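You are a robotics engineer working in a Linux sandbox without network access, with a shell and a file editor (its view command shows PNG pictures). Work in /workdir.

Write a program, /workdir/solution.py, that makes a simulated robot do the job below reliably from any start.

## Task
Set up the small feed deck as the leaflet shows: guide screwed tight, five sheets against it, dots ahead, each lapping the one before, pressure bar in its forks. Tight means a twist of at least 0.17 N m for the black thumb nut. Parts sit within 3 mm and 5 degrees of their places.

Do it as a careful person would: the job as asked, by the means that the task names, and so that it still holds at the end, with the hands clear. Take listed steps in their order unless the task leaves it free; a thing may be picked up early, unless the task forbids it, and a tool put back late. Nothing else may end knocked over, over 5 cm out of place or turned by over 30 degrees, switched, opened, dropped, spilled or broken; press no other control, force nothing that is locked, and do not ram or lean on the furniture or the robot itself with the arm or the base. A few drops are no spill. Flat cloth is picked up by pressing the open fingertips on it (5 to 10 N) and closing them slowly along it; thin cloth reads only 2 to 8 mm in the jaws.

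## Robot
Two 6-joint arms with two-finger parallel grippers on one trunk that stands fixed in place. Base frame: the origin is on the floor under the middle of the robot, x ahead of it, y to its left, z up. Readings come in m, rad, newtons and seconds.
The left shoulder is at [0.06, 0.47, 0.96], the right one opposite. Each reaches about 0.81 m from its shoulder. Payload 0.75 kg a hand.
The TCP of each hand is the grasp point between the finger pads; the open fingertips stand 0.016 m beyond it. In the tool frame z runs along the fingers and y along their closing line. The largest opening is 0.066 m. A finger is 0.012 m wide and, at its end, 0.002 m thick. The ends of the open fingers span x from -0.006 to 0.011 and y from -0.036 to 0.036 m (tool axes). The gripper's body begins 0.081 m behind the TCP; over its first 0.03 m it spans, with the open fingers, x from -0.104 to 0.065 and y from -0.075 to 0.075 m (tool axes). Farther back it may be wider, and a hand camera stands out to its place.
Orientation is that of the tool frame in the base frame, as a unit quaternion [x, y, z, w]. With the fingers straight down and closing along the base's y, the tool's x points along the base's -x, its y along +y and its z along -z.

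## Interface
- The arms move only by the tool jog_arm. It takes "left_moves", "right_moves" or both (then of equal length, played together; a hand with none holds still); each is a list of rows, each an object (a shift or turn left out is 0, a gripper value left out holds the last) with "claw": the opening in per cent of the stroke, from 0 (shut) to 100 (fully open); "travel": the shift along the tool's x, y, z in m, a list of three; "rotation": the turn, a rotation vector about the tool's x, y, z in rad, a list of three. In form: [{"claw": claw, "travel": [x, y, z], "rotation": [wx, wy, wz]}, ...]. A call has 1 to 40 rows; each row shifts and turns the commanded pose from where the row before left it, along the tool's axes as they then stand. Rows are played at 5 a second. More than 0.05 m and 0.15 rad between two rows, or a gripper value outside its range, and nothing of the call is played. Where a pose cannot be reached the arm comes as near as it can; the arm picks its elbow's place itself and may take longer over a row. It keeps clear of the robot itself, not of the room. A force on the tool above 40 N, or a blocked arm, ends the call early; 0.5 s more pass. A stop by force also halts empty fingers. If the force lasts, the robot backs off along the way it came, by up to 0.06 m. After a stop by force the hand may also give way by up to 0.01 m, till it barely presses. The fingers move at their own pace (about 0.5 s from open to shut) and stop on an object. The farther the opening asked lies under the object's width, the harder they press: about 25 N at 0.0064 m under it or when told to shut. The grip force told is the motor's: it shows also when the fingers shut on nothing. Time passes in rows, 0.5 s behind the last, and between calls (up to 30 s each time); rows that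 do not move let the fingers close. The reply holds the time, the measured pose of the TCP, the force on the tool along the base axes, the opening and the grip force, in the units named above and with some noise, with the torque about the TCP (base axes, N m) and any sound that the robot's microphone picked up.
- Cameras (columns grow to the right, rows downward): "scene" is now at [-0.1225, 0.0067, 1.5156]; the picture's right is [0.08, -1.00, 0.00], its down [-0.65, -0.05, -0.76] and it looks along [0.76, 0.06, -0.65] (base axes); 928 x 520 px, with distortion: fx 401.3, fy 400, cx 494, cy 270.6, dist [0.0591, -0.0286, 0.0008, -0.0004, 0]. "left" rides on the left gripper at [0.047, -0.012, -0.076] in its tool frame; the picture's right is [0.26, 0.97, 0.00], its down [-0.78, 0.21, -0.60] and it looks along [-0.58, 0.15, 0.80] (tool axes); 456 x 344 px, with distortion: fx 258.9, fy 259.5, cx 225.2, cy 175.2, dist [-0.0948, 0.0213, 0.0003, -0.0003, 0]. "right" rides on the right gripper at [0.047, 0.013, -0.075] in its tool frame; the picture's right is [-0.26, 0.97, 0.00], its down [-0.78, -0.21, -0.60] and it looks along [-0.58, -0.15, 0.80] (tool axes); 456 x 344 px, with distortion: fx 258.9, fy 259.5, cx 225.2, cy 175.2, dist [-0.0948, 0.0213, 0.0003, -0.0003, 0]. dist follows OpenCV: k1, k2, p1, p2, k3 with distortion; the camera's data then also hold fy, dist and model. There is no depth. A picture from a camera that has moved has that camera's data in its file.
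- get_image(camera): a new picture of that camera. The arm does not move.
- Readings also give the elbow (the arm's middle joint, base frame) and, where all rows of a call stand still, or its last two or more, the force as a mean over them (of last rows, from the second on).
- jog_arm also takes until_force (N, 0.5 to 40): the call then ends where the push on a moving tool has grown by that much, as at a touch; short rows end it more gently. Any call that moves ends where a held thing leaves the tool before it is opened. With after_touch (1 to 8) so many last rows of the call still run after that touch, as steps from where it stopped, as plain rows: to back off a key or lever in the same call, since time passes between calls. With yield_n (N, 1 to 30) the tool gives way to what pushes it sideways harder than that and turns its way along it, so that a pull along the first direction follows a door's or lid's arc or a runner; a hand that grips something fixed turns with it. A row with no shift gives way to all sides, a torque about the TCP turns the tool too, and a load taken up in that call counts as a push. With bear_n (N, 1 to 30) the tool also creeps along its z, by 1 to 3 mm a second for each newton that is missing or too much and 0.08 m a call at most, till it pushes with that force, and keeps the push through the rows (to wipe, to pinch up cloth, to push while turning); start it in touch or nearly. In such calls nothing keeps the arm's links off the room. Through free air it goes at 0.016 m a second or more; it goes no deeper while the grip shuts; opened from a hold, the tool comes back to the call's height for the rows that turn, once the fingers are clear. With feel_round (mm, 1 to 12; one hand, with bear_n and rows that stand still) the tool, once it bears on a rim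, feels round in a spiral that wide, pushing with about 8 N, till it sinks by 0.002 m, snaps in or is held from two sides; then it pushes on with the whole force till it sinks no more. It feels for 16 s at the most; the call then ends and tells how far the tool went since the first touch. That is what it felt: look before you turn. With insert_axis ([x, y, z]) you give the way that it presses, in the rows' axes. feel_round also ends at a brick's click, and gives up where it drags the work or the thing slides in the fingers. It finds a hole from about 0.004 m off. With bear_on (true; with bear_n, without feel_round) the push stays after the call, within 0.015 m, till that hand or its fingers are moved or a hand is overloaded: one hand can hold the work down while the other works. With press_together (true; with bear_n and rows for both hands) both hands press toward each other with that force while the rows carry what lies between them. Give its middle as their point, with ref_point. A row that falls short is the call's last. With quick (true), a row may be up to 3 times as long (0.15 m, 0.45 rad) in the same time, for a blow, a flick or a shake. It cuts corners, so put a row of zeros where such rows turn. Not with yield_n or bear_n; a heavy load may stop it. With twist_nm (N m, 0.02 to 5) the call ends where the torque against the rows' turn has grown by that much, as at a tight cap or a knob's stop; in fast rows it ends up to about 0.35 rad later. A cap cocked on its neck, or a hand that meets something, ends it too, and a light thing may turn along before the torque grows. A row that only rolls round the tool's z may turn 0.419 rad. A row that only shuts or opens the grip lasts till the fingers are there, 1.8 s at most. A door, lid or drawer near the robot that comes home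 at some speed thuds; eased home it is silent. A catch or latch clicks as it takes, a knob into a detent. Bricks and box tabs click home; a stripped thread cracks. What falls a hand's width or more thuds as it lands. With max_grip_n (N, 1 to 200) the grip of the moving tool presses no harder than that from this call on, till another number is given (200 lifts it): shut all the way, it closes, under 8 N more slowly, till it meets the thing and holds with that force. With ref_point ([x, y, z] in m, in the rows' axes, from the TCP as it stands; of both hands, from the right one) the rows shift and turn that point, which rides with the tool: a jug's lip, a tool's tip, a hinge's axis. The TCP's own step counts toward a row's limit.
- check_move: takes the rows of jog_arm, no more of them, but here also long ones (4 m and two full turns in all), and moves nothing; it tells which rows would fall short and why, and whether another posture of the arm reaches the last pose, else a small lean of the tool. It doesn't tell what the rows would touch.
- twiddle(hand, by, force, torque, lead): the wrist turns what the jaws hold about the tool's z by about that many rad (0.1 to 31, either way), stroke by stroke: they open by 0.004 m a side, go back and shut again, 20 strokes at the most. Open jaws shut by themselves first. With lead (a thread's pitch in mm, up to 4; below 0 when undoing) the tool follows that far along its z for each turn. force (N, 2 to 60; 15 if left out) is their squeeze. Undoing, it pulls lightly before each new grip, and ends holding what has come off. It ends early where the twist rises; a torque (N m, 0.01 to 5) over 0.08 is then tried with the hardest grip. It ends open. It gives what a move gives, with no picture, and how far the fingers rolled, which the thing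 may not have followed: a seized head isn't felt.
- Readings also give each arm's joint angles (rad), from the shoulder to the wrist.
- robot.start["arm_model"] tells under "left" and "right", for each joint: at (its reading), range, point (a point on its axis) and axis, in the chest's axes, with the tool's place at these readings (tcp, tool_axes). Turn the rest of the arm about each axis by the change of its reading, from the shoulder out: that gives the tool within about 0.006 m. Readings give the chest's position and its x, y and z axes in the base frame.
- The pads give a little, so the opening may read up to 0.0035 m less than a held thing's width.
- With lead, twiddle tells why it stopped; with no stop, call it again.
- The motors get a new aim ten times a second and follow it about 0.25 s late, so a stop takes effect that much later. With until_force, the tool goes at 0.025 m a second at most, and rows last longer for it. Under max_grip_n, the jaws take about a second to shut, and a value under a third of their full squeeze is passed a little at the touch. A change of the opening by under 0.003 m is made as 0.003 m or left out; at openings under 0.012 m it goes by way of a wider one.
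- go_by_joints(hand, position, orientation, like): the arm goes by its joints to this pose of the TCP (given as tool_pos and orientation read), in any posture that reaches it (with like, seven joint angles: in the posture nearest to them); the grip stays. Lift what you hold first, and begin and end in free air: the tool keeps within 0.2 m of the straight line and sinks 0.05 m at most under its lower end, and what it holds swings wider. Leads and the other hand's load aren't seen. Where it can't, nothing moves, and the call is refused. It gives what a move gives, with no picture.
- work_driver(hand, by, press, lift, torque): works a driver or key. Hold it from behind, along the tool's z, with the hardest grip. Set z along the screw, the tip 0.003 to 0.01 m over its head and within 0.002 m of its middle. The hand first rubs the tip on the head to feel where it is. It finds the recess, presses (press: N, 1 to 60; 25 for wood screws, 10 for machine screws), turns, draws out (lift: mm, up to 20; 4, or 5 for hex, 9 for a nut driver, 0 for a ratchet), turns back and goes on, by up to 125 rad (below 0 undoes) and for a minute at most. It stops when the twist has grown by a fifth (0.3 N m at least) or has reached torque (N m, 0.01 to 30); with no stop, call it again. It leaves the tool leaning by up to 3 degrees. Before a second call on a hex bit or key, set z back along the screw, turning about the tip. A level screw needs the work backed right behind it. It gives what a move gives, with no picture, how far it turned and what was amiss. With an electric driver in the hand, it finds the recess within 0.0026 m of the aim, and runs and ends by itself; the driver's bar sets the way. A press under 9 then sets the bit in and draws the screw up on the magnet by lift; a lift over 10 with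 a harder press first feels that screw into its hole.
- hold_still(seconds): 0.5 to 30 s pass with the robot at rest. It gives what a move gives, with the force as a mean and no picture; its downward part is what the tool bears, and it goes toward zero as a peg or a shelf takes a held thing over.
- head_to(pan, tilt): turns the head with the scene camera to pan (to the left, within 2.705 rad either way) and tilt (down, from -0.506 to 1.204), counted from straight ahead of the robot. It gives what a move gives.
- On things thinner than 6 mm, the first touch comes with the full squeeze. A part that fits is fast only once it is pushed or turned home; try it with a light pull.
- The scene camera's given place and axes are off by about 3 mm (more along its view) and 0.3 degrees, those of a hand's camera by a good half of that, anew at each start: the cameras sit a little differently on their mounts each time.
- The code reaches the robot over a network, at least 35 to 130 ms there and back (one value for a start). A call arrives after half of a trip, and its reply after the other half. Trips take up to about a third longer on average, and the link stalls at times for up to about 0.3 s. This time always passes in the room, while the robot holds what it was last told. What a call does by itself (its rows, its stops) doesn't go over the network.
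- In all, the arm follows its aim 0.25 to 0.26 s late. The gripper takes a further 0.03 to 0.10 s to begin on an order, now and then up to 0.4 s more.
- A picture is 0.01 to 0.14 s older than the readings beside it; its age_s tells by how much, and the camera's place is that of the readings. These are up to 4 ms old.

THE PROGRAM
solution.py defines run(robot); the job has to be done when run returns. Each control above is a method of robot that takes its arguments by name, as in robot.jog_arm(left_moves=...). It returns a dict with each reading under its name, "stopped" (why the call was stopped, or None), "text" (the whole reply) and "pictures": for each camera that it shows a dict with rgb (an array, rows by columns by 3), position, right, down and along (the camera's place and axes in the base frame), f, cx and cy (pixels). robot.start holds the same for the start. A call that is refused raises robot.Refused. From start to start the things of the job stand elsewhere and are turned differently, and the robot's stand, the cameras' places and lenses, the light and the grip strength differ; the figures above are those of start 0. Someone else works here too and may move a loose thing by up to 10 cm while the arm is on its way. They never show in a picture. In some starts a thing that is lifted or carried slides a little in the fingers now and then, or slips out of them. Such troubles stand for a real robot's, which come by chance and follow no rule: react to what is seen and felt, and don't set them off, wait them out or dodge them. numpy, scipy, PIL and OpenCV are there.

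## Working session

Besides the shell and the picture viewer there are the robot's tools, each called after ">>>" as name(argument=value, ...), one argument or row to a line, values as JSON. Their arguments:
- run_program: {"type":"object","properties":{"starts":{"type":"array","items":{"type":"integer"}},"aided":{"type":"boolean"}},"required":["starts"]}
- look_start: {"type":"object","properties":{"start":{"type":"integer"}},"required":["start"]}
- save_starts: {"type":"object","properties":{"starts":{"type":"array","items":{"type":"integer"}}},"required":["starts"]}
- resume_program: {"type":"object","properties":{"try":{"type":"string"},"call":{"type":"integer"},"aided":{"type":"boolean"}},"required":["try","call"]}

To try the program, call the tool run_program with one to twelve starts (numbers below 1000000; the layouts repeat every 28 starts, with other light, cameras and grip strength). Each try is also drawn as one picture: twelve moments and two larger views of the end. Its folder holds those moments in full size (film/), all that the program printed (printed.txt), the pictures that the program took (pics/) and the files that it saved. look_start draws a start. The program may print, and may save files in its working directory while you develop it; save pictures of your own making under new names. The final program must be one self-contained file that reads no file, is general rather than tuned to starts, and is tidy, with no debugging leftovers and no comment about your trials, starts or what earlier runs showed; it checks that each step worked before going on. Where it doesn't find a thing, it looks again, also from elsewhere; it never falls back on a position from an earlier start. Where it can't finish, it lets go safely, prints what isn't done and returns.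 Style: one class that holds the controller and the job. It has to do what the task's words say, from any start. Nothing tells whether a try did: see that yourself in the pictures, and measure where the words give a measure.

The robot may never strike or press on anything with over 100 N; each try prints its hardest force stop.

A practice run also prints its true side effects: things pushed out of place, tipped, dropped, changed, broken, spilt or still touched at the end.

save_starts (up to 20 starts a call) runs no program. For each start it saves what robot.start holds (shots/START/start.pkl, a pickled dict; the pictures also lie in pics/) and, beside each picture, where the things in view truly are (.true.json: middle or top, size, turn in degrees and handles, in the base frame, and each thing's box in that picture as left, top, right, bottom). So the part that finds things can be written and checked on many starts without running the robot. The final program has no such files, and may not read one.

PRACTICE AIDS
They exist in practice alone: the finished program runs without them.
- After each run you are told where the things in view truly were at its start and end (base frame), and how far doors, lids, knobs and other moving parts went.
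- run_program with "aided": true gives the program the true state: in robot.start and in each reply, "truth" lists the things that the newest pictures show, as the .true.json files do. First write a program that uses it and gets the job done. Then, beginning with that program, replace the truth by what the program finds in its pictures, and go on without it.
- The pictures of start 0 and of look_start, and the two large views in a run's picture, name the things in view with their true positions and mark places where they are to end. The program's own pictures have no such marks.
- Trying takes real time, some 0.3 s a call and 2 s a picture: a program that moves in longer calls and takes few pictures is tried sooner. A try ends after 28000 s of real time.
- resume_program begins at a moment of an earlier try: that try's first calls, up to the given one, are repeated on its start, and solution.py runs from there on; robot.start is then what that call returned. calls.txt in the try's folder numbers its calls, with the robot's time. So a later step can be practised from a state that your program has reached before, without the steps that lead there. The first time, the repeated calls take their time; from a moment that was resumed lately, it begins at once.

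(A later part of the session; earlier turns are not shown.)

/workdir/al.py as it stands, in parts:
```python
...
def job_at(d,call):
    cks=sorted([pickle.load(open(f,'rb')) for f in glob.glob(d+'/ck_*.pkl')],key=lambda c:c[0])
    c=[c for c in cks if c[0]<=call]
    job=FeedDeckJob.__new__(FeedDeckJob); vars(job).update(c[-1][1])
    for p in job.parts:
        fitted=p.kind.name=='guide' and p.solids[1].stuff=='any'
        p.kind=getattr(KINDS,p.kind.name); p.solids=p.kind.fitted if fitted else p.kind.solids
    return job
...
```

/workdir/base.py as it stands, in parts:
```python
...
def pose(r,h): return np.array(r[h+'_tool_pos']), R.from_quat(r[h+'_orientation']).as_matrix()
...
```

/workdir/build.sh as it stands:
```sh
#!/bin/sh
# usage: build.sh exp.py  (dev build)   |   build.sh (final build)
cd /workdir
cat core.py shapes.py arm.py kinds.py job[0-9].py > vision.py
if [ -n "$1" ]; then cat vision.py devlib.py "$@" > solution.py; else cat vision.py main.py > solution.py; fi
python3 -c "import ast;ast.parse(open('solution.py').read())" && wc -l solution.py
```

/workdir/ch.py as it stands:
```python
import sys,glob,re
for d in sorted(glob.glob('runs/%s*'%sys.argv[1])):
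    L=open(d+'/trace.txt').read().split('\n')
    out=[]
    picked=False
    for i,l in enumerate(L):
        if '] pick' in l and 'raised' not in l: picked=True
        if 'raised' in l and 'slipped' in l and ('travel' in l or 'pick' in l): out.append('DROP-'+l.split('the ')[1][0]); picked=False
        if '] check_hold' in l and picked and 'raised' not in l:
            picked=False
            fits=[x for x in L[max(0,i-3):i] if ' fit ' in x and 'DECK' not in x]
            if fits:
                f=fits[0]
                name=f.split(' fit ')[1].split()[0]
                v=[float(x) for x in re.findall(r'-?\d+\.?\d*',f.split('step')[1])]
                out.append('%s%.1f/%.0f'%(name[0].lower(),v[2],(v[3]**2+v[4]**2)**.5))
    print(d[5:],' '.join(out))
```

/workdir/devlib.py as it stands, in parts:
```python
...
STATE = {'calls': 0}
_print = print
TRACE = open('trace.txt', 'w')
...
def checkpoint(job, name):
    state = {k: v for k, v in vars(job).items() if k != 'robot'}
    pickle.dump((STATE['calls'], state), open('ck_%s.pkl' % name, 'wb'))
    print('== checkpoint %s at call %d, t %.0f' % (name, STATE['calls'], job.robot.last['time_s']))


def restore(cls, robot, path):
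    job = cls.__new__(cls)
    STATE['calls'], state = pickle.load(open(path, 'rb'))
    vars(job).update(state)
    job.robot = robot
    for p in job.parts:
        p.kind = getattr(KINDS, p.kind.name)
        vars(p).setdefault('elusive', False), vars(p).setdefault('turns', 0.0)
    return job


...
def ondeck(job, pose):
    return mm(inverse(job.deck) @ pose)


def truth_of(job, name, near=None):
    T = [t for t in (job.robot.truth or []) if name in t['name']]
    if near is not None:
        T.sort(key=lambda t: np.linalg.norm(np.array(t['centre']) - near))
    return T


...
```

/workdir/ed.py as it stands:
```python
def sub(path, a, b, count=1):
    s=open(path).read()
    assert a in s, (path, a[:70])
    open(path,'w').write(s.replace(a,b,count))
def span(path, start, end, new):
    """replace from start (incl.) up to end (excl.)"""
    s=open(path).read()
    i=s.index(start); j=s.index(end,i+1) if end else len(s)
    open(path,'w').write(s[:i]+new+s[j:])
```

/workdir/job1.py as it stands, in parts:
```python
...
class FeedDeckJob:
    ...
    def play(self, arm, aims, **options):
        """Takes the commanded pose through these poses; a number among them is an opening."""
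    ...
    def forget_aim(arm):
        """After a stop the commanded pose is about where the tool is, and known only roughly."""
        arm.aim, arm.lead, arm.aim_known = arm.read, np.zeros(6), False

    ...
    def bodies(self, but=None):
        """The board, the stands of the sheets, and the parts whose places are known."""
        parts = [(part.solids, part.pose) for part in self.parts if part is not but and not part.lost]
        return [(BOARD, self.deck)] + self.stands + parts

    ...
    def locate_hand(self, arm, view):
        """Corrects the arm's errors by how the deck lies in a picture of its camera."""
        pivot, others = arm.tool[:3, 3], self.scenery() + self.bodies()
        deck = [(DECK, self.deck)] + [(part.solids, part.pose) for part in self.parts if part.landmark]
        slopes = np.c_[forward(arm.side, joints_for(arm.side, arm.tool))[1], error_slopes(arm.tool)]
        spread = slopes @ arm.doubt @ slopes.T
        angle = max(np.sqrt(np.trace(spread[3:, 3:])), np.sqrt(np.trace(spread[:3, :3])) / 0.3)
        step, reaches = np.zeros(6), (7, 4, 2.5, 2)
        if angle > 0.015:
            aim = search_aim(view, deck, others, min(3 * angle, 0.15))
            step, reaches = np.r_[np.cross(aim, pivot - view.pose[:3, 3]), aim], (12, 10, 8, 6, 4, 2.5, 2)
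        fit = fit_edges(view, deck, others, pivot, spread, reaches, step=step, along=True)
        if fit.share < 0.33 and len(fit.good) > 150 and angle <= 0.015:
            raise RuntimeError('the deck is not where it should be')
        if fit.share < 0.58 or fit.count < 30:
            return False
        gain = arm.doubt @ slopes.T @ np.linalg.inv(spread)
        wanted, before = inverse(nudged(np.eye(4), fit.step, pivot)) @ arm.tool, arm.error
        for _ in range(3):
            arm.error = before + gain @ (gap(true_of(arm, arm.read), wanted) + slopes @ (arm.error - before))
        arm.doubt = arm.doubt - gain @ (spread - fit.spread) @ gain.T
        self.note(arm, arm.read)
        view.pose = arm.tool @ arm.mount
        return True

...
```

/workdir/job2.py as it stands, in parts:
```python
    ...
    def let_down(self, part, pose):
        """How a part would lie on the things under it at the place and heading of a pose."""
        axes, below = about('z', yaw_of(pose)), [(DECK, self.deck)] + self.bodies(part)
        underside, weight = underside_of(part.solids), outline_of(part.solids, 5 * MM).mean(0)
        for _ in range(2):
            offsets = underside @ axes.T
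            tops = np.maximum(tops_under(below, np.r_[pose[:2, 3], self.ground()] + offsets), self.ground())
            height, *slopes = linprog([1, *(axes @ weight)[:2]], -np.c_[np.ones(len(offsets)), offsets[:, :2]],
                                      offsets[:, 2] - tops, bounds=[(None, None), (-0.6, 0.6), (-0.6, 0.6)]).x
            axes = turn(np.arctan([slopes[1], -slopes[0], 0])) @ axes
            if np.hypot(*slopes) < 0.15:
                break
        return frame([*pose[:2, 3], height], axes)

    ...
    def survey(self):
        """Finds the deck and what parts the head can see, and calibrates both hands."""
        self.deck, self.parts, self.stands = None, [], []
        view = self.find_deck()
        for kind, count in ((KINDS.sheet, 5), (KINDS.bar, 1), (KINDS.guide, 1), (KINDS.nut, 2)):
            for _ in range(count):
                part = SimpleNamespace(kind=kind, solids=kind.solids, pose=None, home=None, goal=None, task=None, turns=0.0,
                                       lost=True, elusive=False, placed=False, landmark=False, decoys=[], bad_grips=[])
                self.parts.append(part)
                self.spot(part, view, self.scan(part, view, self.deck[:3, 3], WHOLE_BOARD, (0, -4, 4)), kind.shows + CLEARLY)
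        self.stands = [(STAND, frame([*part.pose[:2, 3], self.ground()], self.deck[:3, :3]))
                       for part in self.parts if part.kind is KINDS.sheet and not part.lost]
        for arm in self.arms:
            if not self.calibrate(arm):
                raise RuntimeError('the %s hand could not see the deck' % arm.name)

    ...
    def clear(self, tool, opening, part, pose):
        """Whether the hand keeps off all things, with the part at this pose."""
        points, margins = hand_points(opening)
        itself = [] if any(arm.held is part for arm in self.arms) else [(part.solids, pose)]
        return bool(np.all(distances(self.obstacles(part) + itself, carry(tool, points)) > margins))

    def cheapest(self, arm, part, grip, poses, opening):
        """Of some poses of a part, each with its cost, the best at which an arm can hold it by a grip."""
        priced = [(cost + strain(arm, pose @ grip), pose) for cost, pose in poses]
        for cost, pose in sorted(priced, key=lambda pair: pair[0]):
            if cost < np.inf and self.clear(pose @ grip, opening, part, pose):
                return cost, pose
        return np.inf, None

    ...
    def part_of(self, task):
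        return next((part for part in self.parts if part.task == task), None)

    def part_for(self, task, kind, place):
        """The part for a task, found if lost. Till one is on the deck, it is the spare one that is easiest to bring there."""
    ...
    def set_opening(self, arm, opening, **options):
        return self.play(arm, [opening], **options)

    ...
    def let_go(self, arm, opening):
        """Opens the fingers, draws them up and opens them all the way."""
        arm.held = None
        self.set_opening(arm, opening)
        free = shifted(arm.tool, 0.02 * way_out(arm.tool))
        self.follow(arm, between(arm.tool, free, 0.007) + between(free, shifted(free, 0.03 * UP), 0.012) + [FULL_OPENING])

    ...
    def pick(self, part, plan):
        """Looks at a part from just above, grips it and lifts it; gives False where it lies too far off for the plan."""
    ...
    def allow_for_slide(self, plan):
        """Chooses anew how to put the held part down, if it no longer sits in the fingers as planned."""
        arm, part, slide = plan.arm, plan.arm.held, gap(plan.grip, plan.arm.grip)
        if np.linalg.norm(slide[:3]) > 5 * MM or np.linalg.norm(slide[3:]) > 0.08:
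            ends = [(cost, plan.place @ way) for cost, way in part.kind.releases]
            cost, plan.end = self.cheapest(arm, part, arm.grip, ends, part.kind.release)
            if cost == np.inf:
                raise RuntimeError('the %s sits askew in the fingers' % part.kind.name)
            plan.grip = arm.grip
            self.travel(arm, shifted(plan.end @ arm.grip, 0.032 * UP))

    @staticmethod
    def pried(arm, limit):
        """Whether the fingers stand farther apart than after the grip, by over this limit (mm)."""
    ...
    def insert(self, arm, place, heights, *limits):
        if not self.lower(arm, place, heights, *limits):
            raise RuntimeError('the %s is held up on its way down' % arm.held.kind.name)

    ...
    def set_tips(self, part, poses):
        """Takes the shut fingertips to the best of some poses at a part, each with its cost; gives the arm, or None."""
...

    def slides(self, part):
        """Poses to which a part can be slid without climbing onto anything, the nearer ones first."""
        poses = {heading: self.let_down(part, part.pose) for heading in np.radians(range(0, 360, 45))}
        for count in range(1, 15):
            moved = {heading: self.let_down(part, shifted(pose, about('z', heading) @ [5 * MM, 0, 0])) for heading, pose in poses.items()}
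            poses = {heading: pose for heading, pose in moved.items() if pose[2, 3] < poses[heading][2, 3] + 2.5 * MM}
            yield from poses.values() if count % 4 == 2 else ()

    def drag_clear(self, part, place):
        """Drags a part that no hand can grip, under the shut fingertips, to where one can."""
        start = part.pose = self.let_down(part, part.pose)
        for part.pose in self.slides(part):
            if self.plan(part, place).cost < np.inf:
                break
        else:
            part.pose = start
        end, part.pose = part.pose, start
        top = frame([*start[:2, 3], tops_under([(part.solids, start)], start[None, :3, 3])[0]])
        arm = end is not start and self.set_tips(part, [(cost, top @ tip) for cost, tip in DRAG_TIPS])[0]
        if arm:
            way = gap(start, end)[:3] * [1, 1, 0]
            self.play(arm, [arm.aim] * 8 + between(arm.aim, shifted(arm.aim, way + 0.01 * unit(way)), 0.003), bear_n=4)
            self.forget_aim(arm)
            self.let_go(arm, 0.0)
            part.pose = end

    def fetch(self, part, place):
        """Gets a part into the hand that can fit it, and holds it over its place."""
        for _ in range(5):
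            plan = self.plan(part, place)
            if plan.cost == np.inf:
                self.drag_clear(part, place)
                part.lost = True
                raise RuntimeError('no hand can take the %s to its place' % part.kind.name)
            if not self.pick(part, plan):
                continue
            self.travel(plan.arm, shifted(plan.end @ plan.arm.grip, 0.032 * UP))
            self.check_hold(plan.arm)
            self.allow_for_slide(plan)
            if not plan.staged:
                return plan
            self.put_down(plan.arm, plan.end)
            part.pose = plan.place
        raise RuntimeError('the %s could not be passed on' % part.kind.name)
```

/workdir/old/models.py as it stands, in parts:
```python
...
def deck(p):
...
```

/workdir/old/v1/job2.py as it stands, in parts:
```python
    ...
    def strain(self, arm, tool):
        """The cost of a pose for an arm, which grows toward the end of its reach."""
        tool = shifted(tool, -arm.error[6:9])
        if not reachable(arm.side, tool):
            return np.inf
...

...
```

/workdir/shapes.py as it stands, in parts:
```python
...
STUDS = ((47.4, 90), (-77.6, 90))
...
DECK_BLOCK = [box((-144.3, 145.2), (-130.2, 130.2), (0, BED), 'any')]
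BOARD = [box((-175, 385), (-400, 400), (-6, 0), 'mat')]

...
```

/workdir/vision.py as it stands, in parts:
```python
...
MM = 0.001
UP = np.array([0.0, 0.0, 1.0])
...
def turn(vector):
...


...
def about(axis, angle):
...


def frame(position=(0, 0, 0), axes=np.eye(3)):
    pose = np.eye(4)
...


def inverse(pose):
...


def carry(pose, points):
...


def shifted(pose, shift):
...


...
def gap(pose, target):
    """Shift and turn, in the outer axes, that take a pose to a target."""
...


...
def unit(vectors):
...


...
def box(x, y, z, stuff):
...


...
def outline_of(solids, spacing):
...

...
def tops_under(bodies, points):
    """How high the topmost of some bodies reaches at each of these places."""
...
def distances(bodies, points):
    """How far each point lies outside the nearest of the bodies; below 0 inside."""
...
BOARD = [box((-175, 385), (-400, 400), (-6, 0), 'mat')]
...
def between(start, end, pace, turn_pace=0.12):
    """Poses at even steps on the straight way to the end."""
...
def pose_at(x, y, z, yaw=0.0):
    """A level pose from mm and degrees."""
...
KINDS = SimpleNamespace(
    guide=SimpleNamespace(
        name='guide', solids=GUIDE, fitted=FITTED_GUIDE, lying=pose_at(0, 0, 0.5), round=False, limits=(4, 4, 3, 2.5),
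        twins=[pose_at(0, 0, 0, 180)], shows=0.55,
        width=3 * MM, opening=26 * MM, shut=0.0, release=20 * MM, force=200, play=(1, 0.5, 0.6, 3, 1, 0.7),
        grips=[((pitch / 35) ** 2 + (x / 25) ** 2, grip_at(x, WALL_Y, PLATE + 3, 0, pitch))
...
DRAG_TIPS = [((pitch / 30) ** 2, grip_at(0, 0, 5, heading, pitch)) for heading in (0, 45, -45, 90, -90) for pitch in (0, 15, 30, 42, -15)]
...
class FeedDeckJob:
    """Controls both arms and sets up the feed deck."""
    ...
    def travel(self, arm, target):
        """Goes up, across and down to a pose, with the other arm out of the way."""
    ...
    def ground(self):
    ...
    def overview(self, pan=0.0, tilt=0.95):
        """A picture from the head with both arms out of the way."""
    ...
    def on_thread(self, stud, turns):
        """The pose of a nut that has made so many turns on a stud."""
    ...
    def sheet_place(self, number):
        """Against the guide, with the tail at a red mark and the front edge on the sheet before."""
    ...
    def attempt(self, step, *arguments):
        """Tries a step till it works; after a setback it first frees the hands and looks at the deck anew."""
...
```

```bash
cd /workdir && cat > /tmp/p8.py <<'EOF'
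import sys; sys.path.insert(0,'/workdir')
from ed import *
sub('shapes.py', "BOARD = [box((-175, 385), (-400, 400), (-6, 0), 'mat')]", "\n# The board, and the table under it.\nBOARD = [box((-175, 385), (-400, 400), (-6, 0), 'mat'), box((-2000, 2000), (-2000, 2000), (-40, -6), 'any')]")
sub('job2.py', "tops = np.maximum(tops_under(below, np.r_[pose[:2, 3], self.ground()] + offsets), self.ground())", "tops = tops_under(below, np.r_[pose[:2, 3], self.ground()] + offsets)")
span('job2.py', "        if np.linalg.norm(slide[:3]) > 5 * MM or", "    @staticmethod\n    def pried", '''        size = max(np.linalg.norm(slide[:3]) / MM, np.degrees(np.linalg.norm(slide[3:])))
        if size > 2:
            ends = [(cost, plan.place @ way) for cost, way in part.kind.releases]
            cost, end = self.cheapest(arm, part, arm.grip, ends, part.kind.release)
            if cost < np.inf:
                plan.end, plan.grip = end, arm.grip
                self.travel(arm, shifted(end @ arm.grip, 0.032 * UP))
            elif size > 5:
                raise RuntimeError('the %s sits askew in the fingers' % part.kind.name)

''')
sub('job2.py', "for count in range(1, 15):", "for count in range(1, 17):")
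sub('job2.py', "count % 4 == 2", "count % 4 == 0")
sub('job2.py', "way + 0.01 * unit(way)", "way + 0.014 * unit(way)")
EOF
python3 /tmp/p8.py && cat > e29.py <<'EOF'

ATTEMPTS = 6
REPEATS = 4


def drop(job, robot, part, place, spots):
    job.setbacks = 0
    for _ in range(3):
        plan = job.plan(part, place)
        if job.pick(part, plan):
            break
    arm = plan.arm
    for _ in range(300):
        spot = spots()
        tool = job.deck @ pose_at(*spot) @ arm.grip
        if strain(arm, tool) < np.inf and job.clear(tool, part.kind.opening, part, part.pose):
            break
    job.travel(arm, tool)
    arm.held = None
    job.set_opening(arm, part.kind.opening)
    part.lost = True
    robot.hold_still(seconds=1.0)


def dev_run(robot):
    job = FeedDeckJob(robot)
    STATE['job'] = job
    job.attempt(job.survey)
    job.attempt(job.fit_guide)
    rng = np.random.default_rng()
    U = rng.uniform
    layer = 0
    for k in range(7):
        if k < 2:
            kind, task, place = KINDS.nut, STUDS[k], job.on_thread(STUDS[k], 0)
            step = (job.set_nut, task)
        else:
            kind, task, place = KINDS.sheet, layer, job.sheet_place(layer)
            step = (job.lay, layer)
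        try:
            part = job.part_for(task, kind, place)
            here = ondeck(job, part.pose)
            which = rng.integers(3)
            if k < 2:
                spots = [lambda: (U(-100, 80), U(-150, -142), 50, U(-60, 60)), lambda: (U(-100, 80), U(35, 75), 72, U(-60, 60)),
                         lambda: (U(-110, 110), U(-110, 120), 80, U(-60, 60))][which]
            else:
                spots = [lambda: (here[0] + U(-25, 25), U(138, 178), 62, U(-35, 5)),
                         lambda: (here[0] + U(-20, 20), here[1] + rng.choice([-1, 1]) * U(15, 45), 50, U(-15, 15)),
                         lambda: (U(-80, 100), U(20, 140), 95, U(-85, -40))][which]
            drop(job, robot, part, place, spots)
        except RuntimeError as e:
            print('setup', e, loud=True)
            job.attempt(job.free_hands)
            if not job.part_of(task):
                continue
            part = job.part_of(task)
        job.overview()
        T = truth_of(job, kind.name, part.pose[:3, 3])[0]
        lay = 'k%d %s at %s yaw %.0f tilt %.0f' % (k, kind.name, (carry(inverse(job.deck), T['centre']) * 1000).round().tolist(), T['yaw'], T['tilt'])
        print('#### ' + lay)
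        checkpoint(job, str(k))
        others = [p for p in job.parts if p.kind is kind and p.task is None]
        for p in others:
            p.task = 'keep'
        STATE['why'] = []
        ok = job.attempt(*step)
        for p in others:
            p.task = None
        print(lay, 'OK' if ok else 'FAILED', ''.join(STATE['why']), loud=True)
        if ok:
            layer += k >= 2
        else:
            job.attempt(job.free_hands)
            part.task = 'failed'
    job.attempt(job.withdraw)


_print0 = print


def print(*a, loud=False, **k):
    s = str(a[0])
    if s.startswith('Setback'):
        STATE.setdefault('why', []).append(next((c for key, c in (('no hand', 'P'), ('slipped', 's'), ('not found', 'F'), ('between', 'b'), ('not where', 'w'), ('no longer', 'u'), ('not lie', 'l'), ('stopped', 'X'), ('get where', 'g')) if key in s), '?'))
        return _print(*a, file=TRACE, flush=True)
    _print0(*a, loud=loud, **k)
EOF
./build.sh full.py e29.py
```

```text
2209 solution.py
```

>>> run_program(
  starts=[20,17,12,3,26],
  aided=true,
)

```text
start 20: the program ran to its end; ended at 1931 s after 681 calls; force stops 0; side effects: none; picture: runs/061_start20/film.png
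truly, at the start (base frame, m): small feed deck middle [0.441, -0.044, 0.774], turned -91.0 degrees; aluminium guide middle [0.433, -0.239, 0.746], turned -91.0 degrees; small tag sheet middle [0.379, 0.147, 0.746], turned 1.0 degrees; small tag sheet middle [0.38, 0.231, 0.746], turned -2.0 degrees; small tag sheet middle [0.382, 0.315, 0.746], turned 0.0 degrees; small tag sheet middle [0.56, 0.202, 0.746], turned -3.0 degrees; small tag sheet middle [0.561, 0.286, 0.746], turned 0.0 degrees; pressure bar middle [0.46, -0.393, 0.758], turned -1.0 degrees; black thumb nut middle [0.272, -0.354, 0.743], turned 98.0 degrees; black thumb nut middle [0.59, -0.274, 0.743], turned 54.0 degrees; feed deck board middle [0.546, -0.046, 0.742], turned -91.0 degrees
truly, at the end (base frame, m): small feed deck middle [0.441, -0.044, 0.774], turned -91.0 degrees; aluminium guide middle [0.444, 0.035, 0.782], turned -91.0 degrees; small tag sheet middle [0.496, -0.073, 0.78], turned -90.0 degrees; small tag sheet middle [0.45, -0.074, 0.78], turned -91.0 degrees; small tag sheet middle [0.404, -0.072, 0.78], turned -91.0 degrees; small tag sheet middle [0.541, -0.074, 0.778], turned -91.0 degrees; small tag sheet middle [0.543, 0.14, 0.737], turned -21.0 degrees; pressure bar middle [0.46, -0.393, 0.758], turned -1.0 degrees; black thumb nut middle [0.427, 0.029, 0.788], turned -1.0 degrees; black thumb nut middle [0.489, 0.045, 0.788], turned 92.0 degrees; folded red t-shirt middle [0.431, -0.575, 0.761], turned -89.0 degrees; folded red t-shirt middle [0.43, -0.583, 0.74], turned -91.0 degrees
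setup the nut slipped out of the fingers
k0 nut at [155.0, -228.0, 5.0] yaw 47 tilt 0 OK 
k1 nut at [-13.0, 71.0, 50.0] yaw -1 tilt 90 FAILED FFFF
k2 sheet at [102.0, 174.0, -1.0] yaw -6 tilt 0 OK PPl
k3 sheet at [101.0, 186.0, -1.0] yaw -21 tilt 180 FAILED FFFF
k4 sheet at [65.0, 78.0, 58.0] yaw -86 tilt 2 OK s
k5 sheet at [-73.0, 170.0, 22.0] yaw -32 tilt 20 OK 
setup the sheet slipped out of the fingers
k6 sheet at [-64.0, 356.0, 8.0] yaw 0 tilt 0 OK 
calls 681 pictures 190 cpu 1214 t 1931

start 17: the program ran to its end; ended at 1741 s after 898 calls; force stops 0; side effects: none; picture: runs/061_start17/film.png
truly, at the start (base frame, m): small feed deck middle [0.377, 0.0, 0.774], turned -90.0 degrees; aluminium guide middle [0.372, -0.195, 0.746], turned -90.0 degrees; small tag sheet middle [0.312, 0.19, 0.746], turned 2.0 degrees; small tag sheet middle [0.312, 0.274, 0.746], turned -1.0 degrees; small tag sheet middle [0.312, 0.358, 0.746], turned 1.0 degrees; small tag sheet middle [0.492, 0.248, 0.746], turned -2.0 degrees; small tag sheet middle [0.492, 0.332, 0.746], turned 1.0 degrees; pressure bar middle [0.402, -0.349, 0.758], turned 0.0 degrees; black thumb nut middle [0.471, -0.288, 0.743], turned 28.0 degrees; black thumb nut middle [0.518, -0.182, 0.743], turned -121.0 degrees; feed deck board middle [0.482, 0.0, 0.742], turned -90.0 degrees; feed deck leaflet middle [0.658, 0.0, 0.869], turned -90.0 degrees
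truly, at the end (base frame, m): small feed deck middle [0.377, 0.0, 0.774], turned -90.0 degrees; aluminium guide middle [0.379, 0.079, 0.782], turned -90.0 degrees; small tag sheet middle [0.386, -0.029, 0.78], turned -90.0 degrees; small tag sheet middle [0.477, -0.03, 0.778], turned -90.0 degrees; small tag sheet middle [0.324, -0.049, 0.79], turned -87.0 degrees; small tag sheet middle [0.433, -0.03, 0.78], turned -89.0 degrees; small tag sheet middle [0.51, 0.311, 0.745], turned 1.0 degrees; pressure bar middle [0.402, -0.349, 0.758], turned 0.0 degrees; black thumb nut middle [0.299, 0.09, 0.782], turned -42.0 degrees; black thumb nut middle [0.327, 0.029, 0.789], turned -174.0 degrees; folded red t-shirt middle [0.381, -0.525, 0.761], turned -89.0 degrees; folded red t-shirt middle [0.38, -0.533, 0.74], turned -91.0 degrees
k0 nut at [-28.0, 92.0, 45.0] yaw -58 tilt 180 FAILED ????
k1 nut at [-54.0, 28.0, 52.0] yaw 173 tilt 93 FAILED F?FFww
k2 sheet at [-66.0, 33.0, 64.0] yaw -70 tilt 11 OK 
k3 sheet at [-10.0, 54.0, 57.0] yaw -57 tilt 10 OK 
k4 sheet at [-0.0, 113.0, 42.0] yaw -68 tilt 14 OK 
k5 sheet at [-66.0, 320.0, 9.0] yaw 5 tilt 0 FAILED lssss
k6 sheet at [107.0, 304.0, 7.0] yaw 3 tilt 13 FAILED P???gP
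calls 898 pictures 235 cpu 545 t 1741

start 12: the program ran to its end; ended at 1545 s after 745 calls; force stops 0; side effects: none; picture: runs/061_start12/film.png
truly, at the start (base frame, m): small feed deck middle [0.575, -0.1, 0.774], turned -89.0 degrees; aluminium guide middle [0.572, -0.295, 0.746], turned -89.0 degrees; small tag sheet middle [0.509, 0.089, 0.746], turned 3.0 degrees; small tag sheet middle [0.508, 0.173, 0.746], turned 0.0 degrees; small tag sheet middle [0.507, 0.257, 0.746], turned 2.0 degrees; small tag sheet middle [0.688, 0.149, 0.746], turned -1.0 degrees; small tag sheet middle [0.687, 0.233, 0.746], turned 2.0 degrees; pressure bar middle [0.604, -0.449, 0.758], turned 1.0 degrees; black thumb nut middle [0.426, -0.425, 0.743], turned -171.0 degrees; black thumb nut middle [0.556, -0.396, 0.743], turned -51.0 degrees
truly, at the end (base frame, m): small feed deck middle [0.575, -0.1, 0.774], turned -89.0 degrees; aluminium guide middle [0.577, -0.021, 0.782], turned -89.0 degrees; small tag sheet middle [0.509, 0.104, 0.746], turned 2.0 degrees; small tag sheet middle [0.494, 0.068, 0.746], turned 1.0 degrees; small tag sheet middle [0.542, 0.034, 0.778], turned -49.0 degrees; small tag sheet middle [0.63, -0.129, 0.78], turned -90.0 degrees; small tag sheet middle [0.674, -0.129, 0.778], turned -90.0 degrees; pressure bar middle [0.604, -0.449, 0.758], turned 1.0 degrees; black thumb nut middle [0.497, -0.011, 0.788], turned -139.0 degrees; black thumb nut middle [0.622, -0.01, 0.788], turned -147.0 degrees; folded red t-shirt middle [0.531, -0.625, 0.761], turned -89.0 degrees; folded red t-shirt middle [0.53, -0.633, 0.74], turned -91.0 degrees
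k0 nut at [3.0, 79.0, 48.0] yaw -113 tilt 0 OK 
k1 nut at [33.0, -151.0, 9.0] yaw -95 tilt 0 OK 
k2 sheet at [110.0, 351.0, 12.0] yaw -13 tilt 11 OK PPs?s
k3 sheet at [-73.0, 149.0, 29.0] yaw 1 tilt 31 FAILED PPbbbb
setup the left hand does not get where it should
k4 sheet at [-56.0, 200.0, 12.0] yaw 3 tilt 0 FAILED gggg
setup the sheet slipped out of the fingers
k5 sheet at [120.0, 248.0, 12.0] yaw -3 tilt 0 OK 
k6 sheet at [-23.0, 132.0, 44.0] yaw -49 tilt 16 FAILED wwww
calls 745 pictures 170 cpu 551 t 1545

start 3: the program ran to its end; ended at 1778 s after 687 calls; force stops 0; side effects: none; picture: runs/061_start3/film.png
truly, at the start (base frame, m): small feed deck middle [0.527, -0.15, 0.774], turned -90.0 degrees; aluminium guide middle [0.522, -0.345, 0.746], turned -90.0 degrees; small tag sheet middle [0.462, 0.04, 0.746], turned 2.0 degrees; small tag sheet middle [0.462, 0.124, 0.746], turned -1.0 degrees; small tag sheet middle [0.462, 0.208, 0.746], turned 1.0 degrees; small tag sheet middle [0.642, 0.098, 0.746], turned -2.0 degrees; small tag sheet middle [0.642, 0.182, 0.746], turned 1.0 degrees; pressure bar middle [0.552, -0.499, 0.758], turned 0.0 degrees; black thumb nut middle [0.604, -0.41, 0.743], turned 167.0 degrees; black thumb nut middle [0.645, -0.42, 0.743], turned 179.0 degrees; feed deck board middle [0.632, -0.15, 0.742], turned -90.0 degrees
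truly, at the end (base frame, m): small feed deck middle [0.527, -0.15, 0.774], turned -90.0 degrees; aluminium guide middle [0.552, -0.065, 0.801], turned -106.0 degrees; small tag sheet middle [0.628, -0.179, 0.781], turned -90.0 degrees; small tag sheet middle [0.426, -0.187, 0.778], turned -91.0 degrees; small tag sheet middle [0.462, 0.205, 0.746], turned 0.0 degrees; small tag sheet middle [0.631, 0.056, 0.743], turned -7.0 degrees; small tag sheet middle [0.588, -0.031, 0.797], turned -49.0 degrees; pressure bar middle [0.552, -0.499, 0.758], turned 0.0 degrees; black thumb nut middle [0.704, -0.055, 0.749], turned -63.0 degrees; black thumb nut middle [0.449, -0.06, 0.789], turned 120.0 degrees; feed deck board middle [0.632, -0.15, 0.742], turned -90.0 degrees; feed deck leaflet middle [0.808, -0.15, 0.869], turned -90.0 degrees
setup the nut slipped out of the fingers
k0 nut at [75.0, -261.0, 11.0] yaw 165 tilt 0 OK s
k1 nut at [-94.0, 36.0, 52.0] yaw -168 tilt 0 OK ss
k2 sheet at [-73.0, 39.0, 58.0] yaw -62 tilt 13 OK l
k3 sheet at [62.0, 116.0, 65.0] yaw -49 tilt 52 FAILED FFFF
k4 sheet at [104.0, 204.0, 11.0] yaw -7 tilt 12 FAILED PPPP
k5 sheet at [-60.0, 307.0, 16.0] yaw -3 tilt 3 FAILED wwww
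Traceback (most recent call last):
  File "solution.py", line 1971, in run
    dev_run(spy)
    ~~~~~~~^^^^^
  File "solution.py", line 2173, in dev_run
    drop(job, robot, part, place, spots)
    ~~~~^^^^^^^^^^^^^^^^^^^^^^^^^^^^^^^^
  File "solution.py", line 2132, in drop
    if job.pick(part, plan):
       ~~~~~~~~^^^^^^^^^^^^
  File "solution.py", line 2003, in g
    r = f(self, *a, **k)
  File "solution.py", line 1403, in pick
    arm, kind, way = plan.arm, part.kind, inverse(part.pose) @ plan.start
                     ^^^^^^^^
AttributeError: 'types.SimpleNamespace' object has no attribute 'arm'

calls 687 pictures 163 cpu 1113 t 1778

start 26: the program ran to its end; ended at 958 s after 506 calls; force stops 0; side effects: none; picture: runs/061_start26/film.png
truly, at the start (base frame, m): small feed deck middle [0.427, 0.0, 0.774], turned -90.0 degrees; aluminium guide middle [0.42, -0.172, 0.746], turned -90.0 degrees; small tag sheet middle [0.362, 0.19, 0.746], turned 2.0 degrees; small tag sheet middle [0.362, 0.274, 0.746], turned -1.0 degrees; small tag sheet middle [0.362, 0.358, 0.746], turned 1.0 degrees; small tag sheet middle [0.542, 0.248, 0.746], turned -2.0 degrees; small tag sheet middle [0.542, 0.332, 0.746], turned 1.0 degrees; pressure bar middle [0.452, -0.349, 0.758], turned 0.0 degrees; black thumb nut middle [0.588, -0.288, 0.743], turned -174.0 degrees; black thumb nut middle [0.418, -0.266, 0.743], turned -45.0 degrees; feed deck board middle [0.532, 0.0, 0.742], turned -90.0 degrees
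truly, at the end (base frame, m): small feed deck middle [0.427, 0.0, 0.774], turned -90.0 degrees; aluminium guide middle [0.428, 0.079, 0.782], turned -90.0 degrees; small tag sheet middle [0.369, 0.229, 0.742], turned 0.0 degrees; small tag sheet middle [0.392, -0.029, 0.78], turned -90.0 degrees; small tag sheet middle [0.436, -0.03, 0.78], turned -90.0 degrees; small tag sheet middle [0.527, -0.03, 0.778], turned -90.0 degrees; small tag sheet middle [0.481, -0.029, 0.78], turned -90.0 degrees; pressure bar middle [0.452, -0.349, 0.758], turned 0.0 degrees; black thumb nut middle [0.474, 0.09, 0.788], turned -96.0 degrees; black thumb nut middle [0.349, 0.09, 0.788], turned 0.0 degrees; folded red t-shirt middle [0.431, -0.525, 0.761], turned -89.0 degrees; folded red t-shirt middle [0.43, -0.533, 0.74], turned -91.0 degrees
setup the nut slipped out of the fingers
k0 nut at [79.0, -187.0, 6.0] yaw -155 tilt 0 OK 
setup the nut slipped out of the fingers
k1 nut at [-9.0, -269.0, 6.0] yaw -45 tilt 0 OK 
k2 sheet at [113.0, 283.0, 11.0] yaw 2 tilt 3 OK 
k3 sheet at [125.0, 311.0, 9.0] yaw -10 tilt 13 OK s
k4 sheet at [-72.0, 311.0, 11.0] yaw 9 tilt 3 OK s
k5 sheet at [-52.0, 154.0, 10.0] yaw 1 tilt 20 FAILED PPPP
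setup the sheet is not where it should be
k6 sheet at [-44.0, 219.0, 9.0] yaw 7 tilt 11 OK 
calls 506 pictures 119 cpu 250 t 958
```

```bash
cd /workdir
cat > sl2.py <<'EOF'
import sys,glob,re
for pre in sys.argv[1:]:
  for d in sorted(glob.glob('runs/%s*'%pre)):
    try: L=open(d+'/trace.txt').read().split('\n')
    except: continue
    T={}
    for l in open(d+'/calls.txt'):
        p=l.split()
        if p and p[0].isdigit(): T[int(p[0])]=float(p[1])
    out=[];picks=0;lift=None;kind=''
    for i,l in enumerate(L):
        m=re.match(r'\s+\[(\d+)-(\d+)\] pick (.*)',l)
        if m and (not m.group(3).strip() or 'slipped' in l): picks+=1; lift=int(m.group(2))
        m=re.match(r'\s+\[(\d+)\] jog_arm stopped: stopped in row (\d+).*held thing left',l)
        if m and 'inject' not in l:
            c=int(m.group(1)); nxt=[x for x in L[i:i+8] if 'slipped' in x]
            if not nxt: continue
            k=nxt[0].split('the ')[-2].split()[0][0] if 'the ' in nxt[0] else '?'
            l0=c if any('pick raised' in x for x in L[i:i+4]) else lift
            if l0 is None: continue
            out.append('%s+%d r%s t%.1f'%(k,c-l0,m.group(2),T[c]-T[l0-1]))
    print(d[5:],picks,'|',' | '.join(out))
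EOF
python3 sl2.py 047 050 060 061 | grep -v '| $'; python3 sl2.py 047 050 060 061 | grep -c '| $'
```

```text
047_start100 24 | s+1 r8 t4.1 | s+1 r17 t6.2 | s+4 r1 t9.2
047_start101 11 | n+0 r4 t2.2 | s+1 r16 t6.3
047_start102 17 | n+1 r8 t3.9 | s+1 r16 t6.5 | s+1 r1 t3.3
047_start106 10 | s+1 r14 t5.7
047_start109 11 | s+1 r21 t7.7
047_start110 11 | s+1 r1 t2.8 | b+1 r5 t3.8
050_start113 11 | s+1 r20 t7.0
050_start115 13 | s+1 r7 t3.8
050_start122 10 | s+1 r6 t4.6
050_start123 13 | n+0 r4 t1.9 | n+1 r7 t4.0 | s+1 r20 t6.9 | s+1 r18 t6.5
060_start20 10 | s+0 r4 t2.2 | s+1 r8 t4.4 | s+1 r1 t2.9
060_start5 13 | s+1 r8 t4.3 | s+1 r9 t4.6
061_start12 19 | s+1 r7 t4.0 | s+13 r1 t18.3 | s+1 r6 t3.6
061_start17 23 | s+10 r1 t10.3 | s+10 r1 t10.3 | s+11 r1 t11.2
061_start20 16 | n+1 r5 t3.6 | s+1 r5 t3.7 | s+0 r4 t2.1
061_start26 15 | n+1 r11 t5.0 | n+0 r4 t2.1 | s+13 r1 t17.2 | s+1 r16 t6.0
061_start3 18 | n+0 r4 t2.0 | n+0 r4 t1.9 | n+1 r6 t4.0
16
```

```bash
cd /workdir && seg(){ awk "/#### $2/{f=1;print;next} /####/{f=0} f" runs/061_start$1/trace.txt | grep "####\|search\|drag_clear\|Setback\|plan [lr]\|recognise F" | cut -c1-170 | head -${3:-16}; }; seg 26 k5 14; seg 3 k4 14; seg 3 k5 10; seg 12 k3 16; seg 12 k6 10
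```

```text
#### k5 sheet at [-52.0, 154.0, 10.0] yaw 1 tilt 20
  [392-396] search None sheet [-48.06 157.24   9.21  20.81   0.11   1.3 ] err [-1.3  0.1  0.6 20.  20.8  1.   1.2]
  [396-396] plan left cost 1.3 staged False grip [-26.    0.   13.5   0.  180.    0. ] end [-35.01 -29.8   47.16   2.6   -2.6  -89.97]
  [396-407] drag_clear None sheet [-128.06  157.08   11.47    0.29   -0.12    0.99] err [63.8 25.7  0.2 16.   0.3 -5.   0.9]
Setback: no hand can take the sheet to its place.
  [414-418] search None sheet [-56.06 157.8    8.05  15.75   0.16  -1.14] err [-1.2  0.4 -0.3 16.  15.8 -1.  -1.2]
  [418-418] plan left cost 8.5 staged False grip [ -0.12   0.    19.02   0.   168.     0.  ] end [-34.86 -29.8   44.67   2.6   -2.6  -89.97]
  [418-426] drag_clear None sheet [-56.1  177.8   11.74   0.37  -0.11  -1.11] err [-2.2 14.1 -0.   0.   0.4 -1.  -1.2]
Setback: no hand can take the sheet to its place.
  [433-437] search None sheet [-63.93 216.13   8.6   -0.59  -0.36  -5.13] err [-1.5 -0.3  0.1  0.   0.7 -5.  -5.2]
  [437-437] plan left cost 8.5 staged False grip [ -0.12   0.    19.02   0.   168.     0.  ] end [-34.86 -29.8   44.67   2.6   -2.6  -89.97]
  [437-445] drag_clear None sheet [-49.81 230.3   11.01  -4.18  -0.38  -3.22] err [-8.6 -1.5 -6.3 11.   4.2  0.  -3.3]
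Setback: no hand can take the sheet to its place.
  [452-456] search None sheet [-57.56 229.59   8.51 -19.91  -0.04   0.08] err [-0.9 -1.1 -3.7 11.  19.9  0.  -0. ]
#### k4 sheet at [104.0, 204.0, 11.0] yaw -7 tilt 12
  [458-462] search None sheet [105.54 207.19   5.71   9.33  -1.2   -7.35] err [-1.4 -1.   0.  12.   9.4 -7.  -7.4]
  [462-462] plan left cost 8.4 staged True grip [-49.9    0.    15.54   0.   140.     0.  ] end [-100.41  -36.     47.82    7.85   -7.85  -89.75]
  [462-473] drag_clear None sheet [125.54 207.18   4.65   0.22   3.42  -7.41] err [-21.5  -1.2   1.1  12.    3.4  -7.   -7.4]
Setback: no hand can take the sheet to its place.
  [480-484] search None sheet [105.43 207.44   6.05   9.37  -1.11  -7.28] err [-1.3 -1.3 -0.3 12.   9.4 -7.  -7.3]
  [484-484] plan left cost 8.4 staged True grip [-49.9    0.    15.54   0.   140.     0.  ] end [-100.41  -36.     47.82    7.85   -7.85  -89.75]
  [484-493] drag_clear None sheet [125.43 207.43   4.65   0.22   3.42  -7.34] err [-21.4  -1.5   1.1  12.    3.4  -7.   -7.3]
Setback: no hand can take the sheet to its place.
  [500-504] search None sheet [104.56 207.2    6.31   9.85  -0.95  -7.35] err [-0.4 -1.  -0.6 12.   9.9 -7.  -7.4]
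  [504-504] plan left cost 8.3 staged True grip [-49.9    0.    15.54   0.   140.     0.  ] end [-100.41  -36.     47.82    7.85   -7.85  -89.75]
  [504-512] drag_clear None sheet [124.56 207.19   4.78   0.23   3.51  -7.39] err [-20.6  -1.2   0.9  12.    3.5  -7.   -7.4]
Setback: no hand can take the sheet to its place.
  [519-523] search None sheet [105.01 207.11   6.05   9.21  -1.13  -7.15] err [-0.9 -0.9 -0.3 12.   9.3 -7.  -7.2]
#### k5 sheet at [-60.0, 307.0, 16.0] yaw -3 tilt 3
  [560-564] search None sheet [-60.33 308.8   10.94   3.53  -0.14  -2.97] err [ 0.5  0.3 -0.2  3.   3.5 -3.  -2.9]
  [564-564] plan left cost 18.3 staged True grip [-24.9    0.    19.54   0.   140.     0.  ] end [-100.93  -36.     50.14   11.77  -11.77  -89.44]
  [586-586] plan right cost 0.4 staged False grip [ -2.    0.   13.5 180.   -0.    0. ] end [ 54.9  -29.8   47.03   6.53  -6.53 -89.83]
Setback: the deck is not where it should be.
  [614-614] plan right cost 0.4 staged False grip [ -2.    0.   13.5 180.   -0.    0. ] end [ 54.9  -29.8   47.03   6.53  -6.53 -89.83]
Setback: the deck is not where it should be.
  [639-639] plan right cost 0.4 staged False grip [ -2.    0.   13.5 180.   -0.    0. ] end [ 54.9  -29.8   47.03   6.53  -6.53 -89.83]
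Setback: the deck is not where it should be.
  [665-665] plan right cost 0.4 staged False grip [ -2.    0.   13.5 180.   -0.    0. ] end [ 54.9  -29.8   47.03   6.53  -6.53 -89.83]
#### k3 sheet at [-73.0, 149.0, 29.0] yaw 1 tilt 31
  [395-401] search None sheet [-78.87 148.31  13.84  -0.53  -1.44   0.75] err [-2.6  2.5 11.9 31.   1.5  1.   1.3]
  [401-401] plan left cost 11.0 staged True grip [-70.9    0.    15.54   0.   140.     0.  ] end [-100.1   -36.     45.47    3.93   -3.93  -89.94]
  [401-411] drag_clear None sheet [-92.86 162.6   11.95   0.01   0.02   0.81] err [ 11.5 -10.6  12.7  30.    0.    1.    1.4]
Setback: no hand can take the sheet to its place.
  [418-422] search None sheet [-78.91 149.25  16.06  -8.17  -1.38   0.62] err [-2.5  2.4  8.7 30.   8.3  1.   1.3]
  [422-422] plan left cost 9.8 staged True grip [-32.9    0.    15.54   0.   140.     0.  ] end [-100.93  -36.     50.14   11.77  -11.77  -89.44]
  [422-430] drag_clear None sheet [-78.5  189.25  11.99   0.09   0.02   0.77] err [14.4 13.6 -3.3  0.   0.1  3.   1.3]
Setback: no hand can take the sheet to its place.
  [437-441] search None sheet [-64.89 203.25  11.73  -0.47   0.57   2.06] err [ 0.9 -0.6 -3.   0.   0.7  3.   2.6]
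  [441-441] plan left cost 20.1 staged True grip [-24.9    0.    19.54   0.   140.     0.  ] end [-101.64  -36.     52.4    15.69  -15.69  -89.  ]
Setback: the sheet was not between the fingers.
  [456-460] search None sheet [-63.87 207.96  11.71  -0.54   0.55  -1.49] err [ 2.  -0.3 -3.   0.   0.8 -1.  -0.9]
  [460-460] plan left cost 22.1 staged True grip [-24.9    0.    19.54   0.   140.     0.  ] end [-101.64  -36.     52.4    15.69  -15.69  -89.  ]
Setback: the sheet was not between the fingers.
  [477-481] search None sheet [-63.45 208.25  11.75  -0.5    0.51  -0.16] err [ 1.5 -0.6 -3.   0.   0.7  0.   0.4]
#### k6 sheet at [-23.0, 132.0, 44.0] yaw -49 tilt 16
  [719-723] search raised the deck is not where it should be
Setback: the deck is not where it should be.
  [726-730] search raised the deck is not where it should be
Setback: the deck is not where it should be.
  [733-737] search raised the deck is not where it should be
Setback: the deck is not where it should be.
  [740-744] search raised the deck is not where it should be
Setback: the deck is not where it should be.
```

```bash
cd /workdir && cat > /tmp/p9.py <<'EOF'
import sys; sys.path.insert(0,'/workdir')
from ed import *
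sub('job1.py', "if fit.share < 0.33 and len(fit.good) > 150 and angle <= 0.015:", "if fit.share < 0.33 and len(fit.good) > 150 and angle <= 0.015 and self.setbacks % 2 == 0:")
sub('job1.py', '''        """Corrects the arm's errors by how the deck lies in a picture of its camera."""
''', '''        """Corrects the arm's errors by how the deck lies in a picture of its camera.

        Where the deck does not show, it has been moved or is covered; every other attempt assumes the second.
        """
''')
span('job2.py', "    def slides(self, part):", "    def fetch(self, part, place):", '''    def slides(self, part, start):
        """Poses to which a part can be slid without climbing or meeting another part, the nearer ones first."""
        outline, others = outline_of(part.solids, 5 * MM), self.bodies(part)[1 + len(self.stands):]

        def room(pose):
            return min(distances(others, carry(pose, outline)).min(), 6 * MM)

        ways = [(start, about('z', heading) @ [5 * MM, 0, 0]) for heading in np.radians(range(0, 360, 45))]
        for count in range(1, 17):
            moves = [(pose, self.let_down(part, shifted(pose, step)), step) for pose, step in ways]
            ways = [(new, step) for old, new, step in moves if new[2, 3] < old[2, 3] + 2.5 * MM and room(new) > room(old) - MM]
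            if count % 4 == 0:
                yield from (pose for pose, _ in ways)

    def drag_clear(self, part, place):
        """Drags a part that no hand can grip, under the shut fingertips, to where one can; never twice the same way."""
        start, end = self.let_down(part, part.pose), None
        for part.pose in self.slides(part, start):
            if all(np.linalg.norm(gap(part.pose, old)[:2]) > 0.012 for old in part.drags) and self.plan(part, place).cost < np.inf:
                end = part.pose
                break
        part.pose = start
        top = frame([*start[:2, 3], tops_under([(part.solids, start)], start[None, :3, 3])[0]])
        arm = end is not None and self.set_tips(part, [(cost, top @ tip) for cost, tip in DRAG_TIPS])[0]
        if arm:
            way = gap(start, end)[:3] * [1, 1, 0]
            part.drags.append(end)
            self.play(arm, [arm.aim] * 8 + between(arm.aim, shifted(arm.aim, way + 0.014 * unit(way)), 0.003), bear_n=4)
            self.forget_aim(arm)
            self.let_go(arm, 0.0)
            part.pose = end

''')
sub('job2.py', '''task=None, turns=0.0,
                                       lost=True, elusive=False, placed=False, landmark=False, decoys=[], bad_grips=[])''', '''task=None,
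                                       lost=True, elusive=False, placed=False, landmark=False, turns=0.0,
                                       decoys=[], bad_grips=[], drags=[])''')
sub('devlib.py', "vars(p).setdefault('turns', 0.0)", "vars(p).setdefault('turns', 0.0), vars(p).setdefault('drags', [])")
EOF
python3 /tmp/p9.py && ./build.sh full.py && cat > t6.py <<'EOF'
from al import *
import time
job=job_at('runs/061_start26',396)
for p in job.parts: p.drags=[]; p.elusive=False
part=[p for p in job.parts if p.kind.name=='sheet' and p.lost][0]
part.pose=job.deck@frame(np.array([-48,157,9.2])*MM,turn(np.radians([20.8,0.1,1.3]))); part.lost=False
place=job.sheet_place(3)
for drop in (False,True):
    if drop:
        for p in job.parts:
            if p.kind.name=='sheet' and p is not part and p.task is None: p.lost=True
    t=time.time(); start=job.let_down(part,part.pose); out=[]; keep=part.pose
    for part.pose in job.slides(part,start):
        out.append('%s:%.0f'%((carry(inverse(job.deck),part.pose[:3,3])*1000).round().tolist(),job.plan(part,place).cost))
    part.pose=keep
    print(time.time()-t,*out)
EOF
python3 t6.py
```

```text
2132 solution.py
16.046473026275635 [-28.0, 157.0, 9.0]:inf [-68.0, 157.0, 9.0]:inf [-88.0, 157.0, 9.0]:inf [-108.0, 157.0, 9.0]:inf [-128.0, 157.0, 9.0]:inf
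23.434571266174316 [-28.0, 157.0, 5.0]:inf [-34.0, 171.0, 7.0]:inf [-48.0, 177.0, 9.0]:1 [-68.0, 157.0, 5.0]:inf [-8.0, 157.0, 5.0]:inf [-20.0, 185.0, 8.0]:0 [-48.0, 197.0, 9.0]:0 [-88.0, 157.0, 5.0]:inf [12.0, 157.0, 5.0]:inf [-6.0, 200.0, 9.0]:0 [-48.0, 217.0, 6.0]:inf [-108.0, 157.0, 5.0]:inf [32.0, 157.0, 6.0]:inf [8.0, 214.0, 9.0]:0 [-128.0, 157.0, 5.0]:5
```

```bash
cd /workdir
./build.sh full.py
```

```text
2132 solution.py
```

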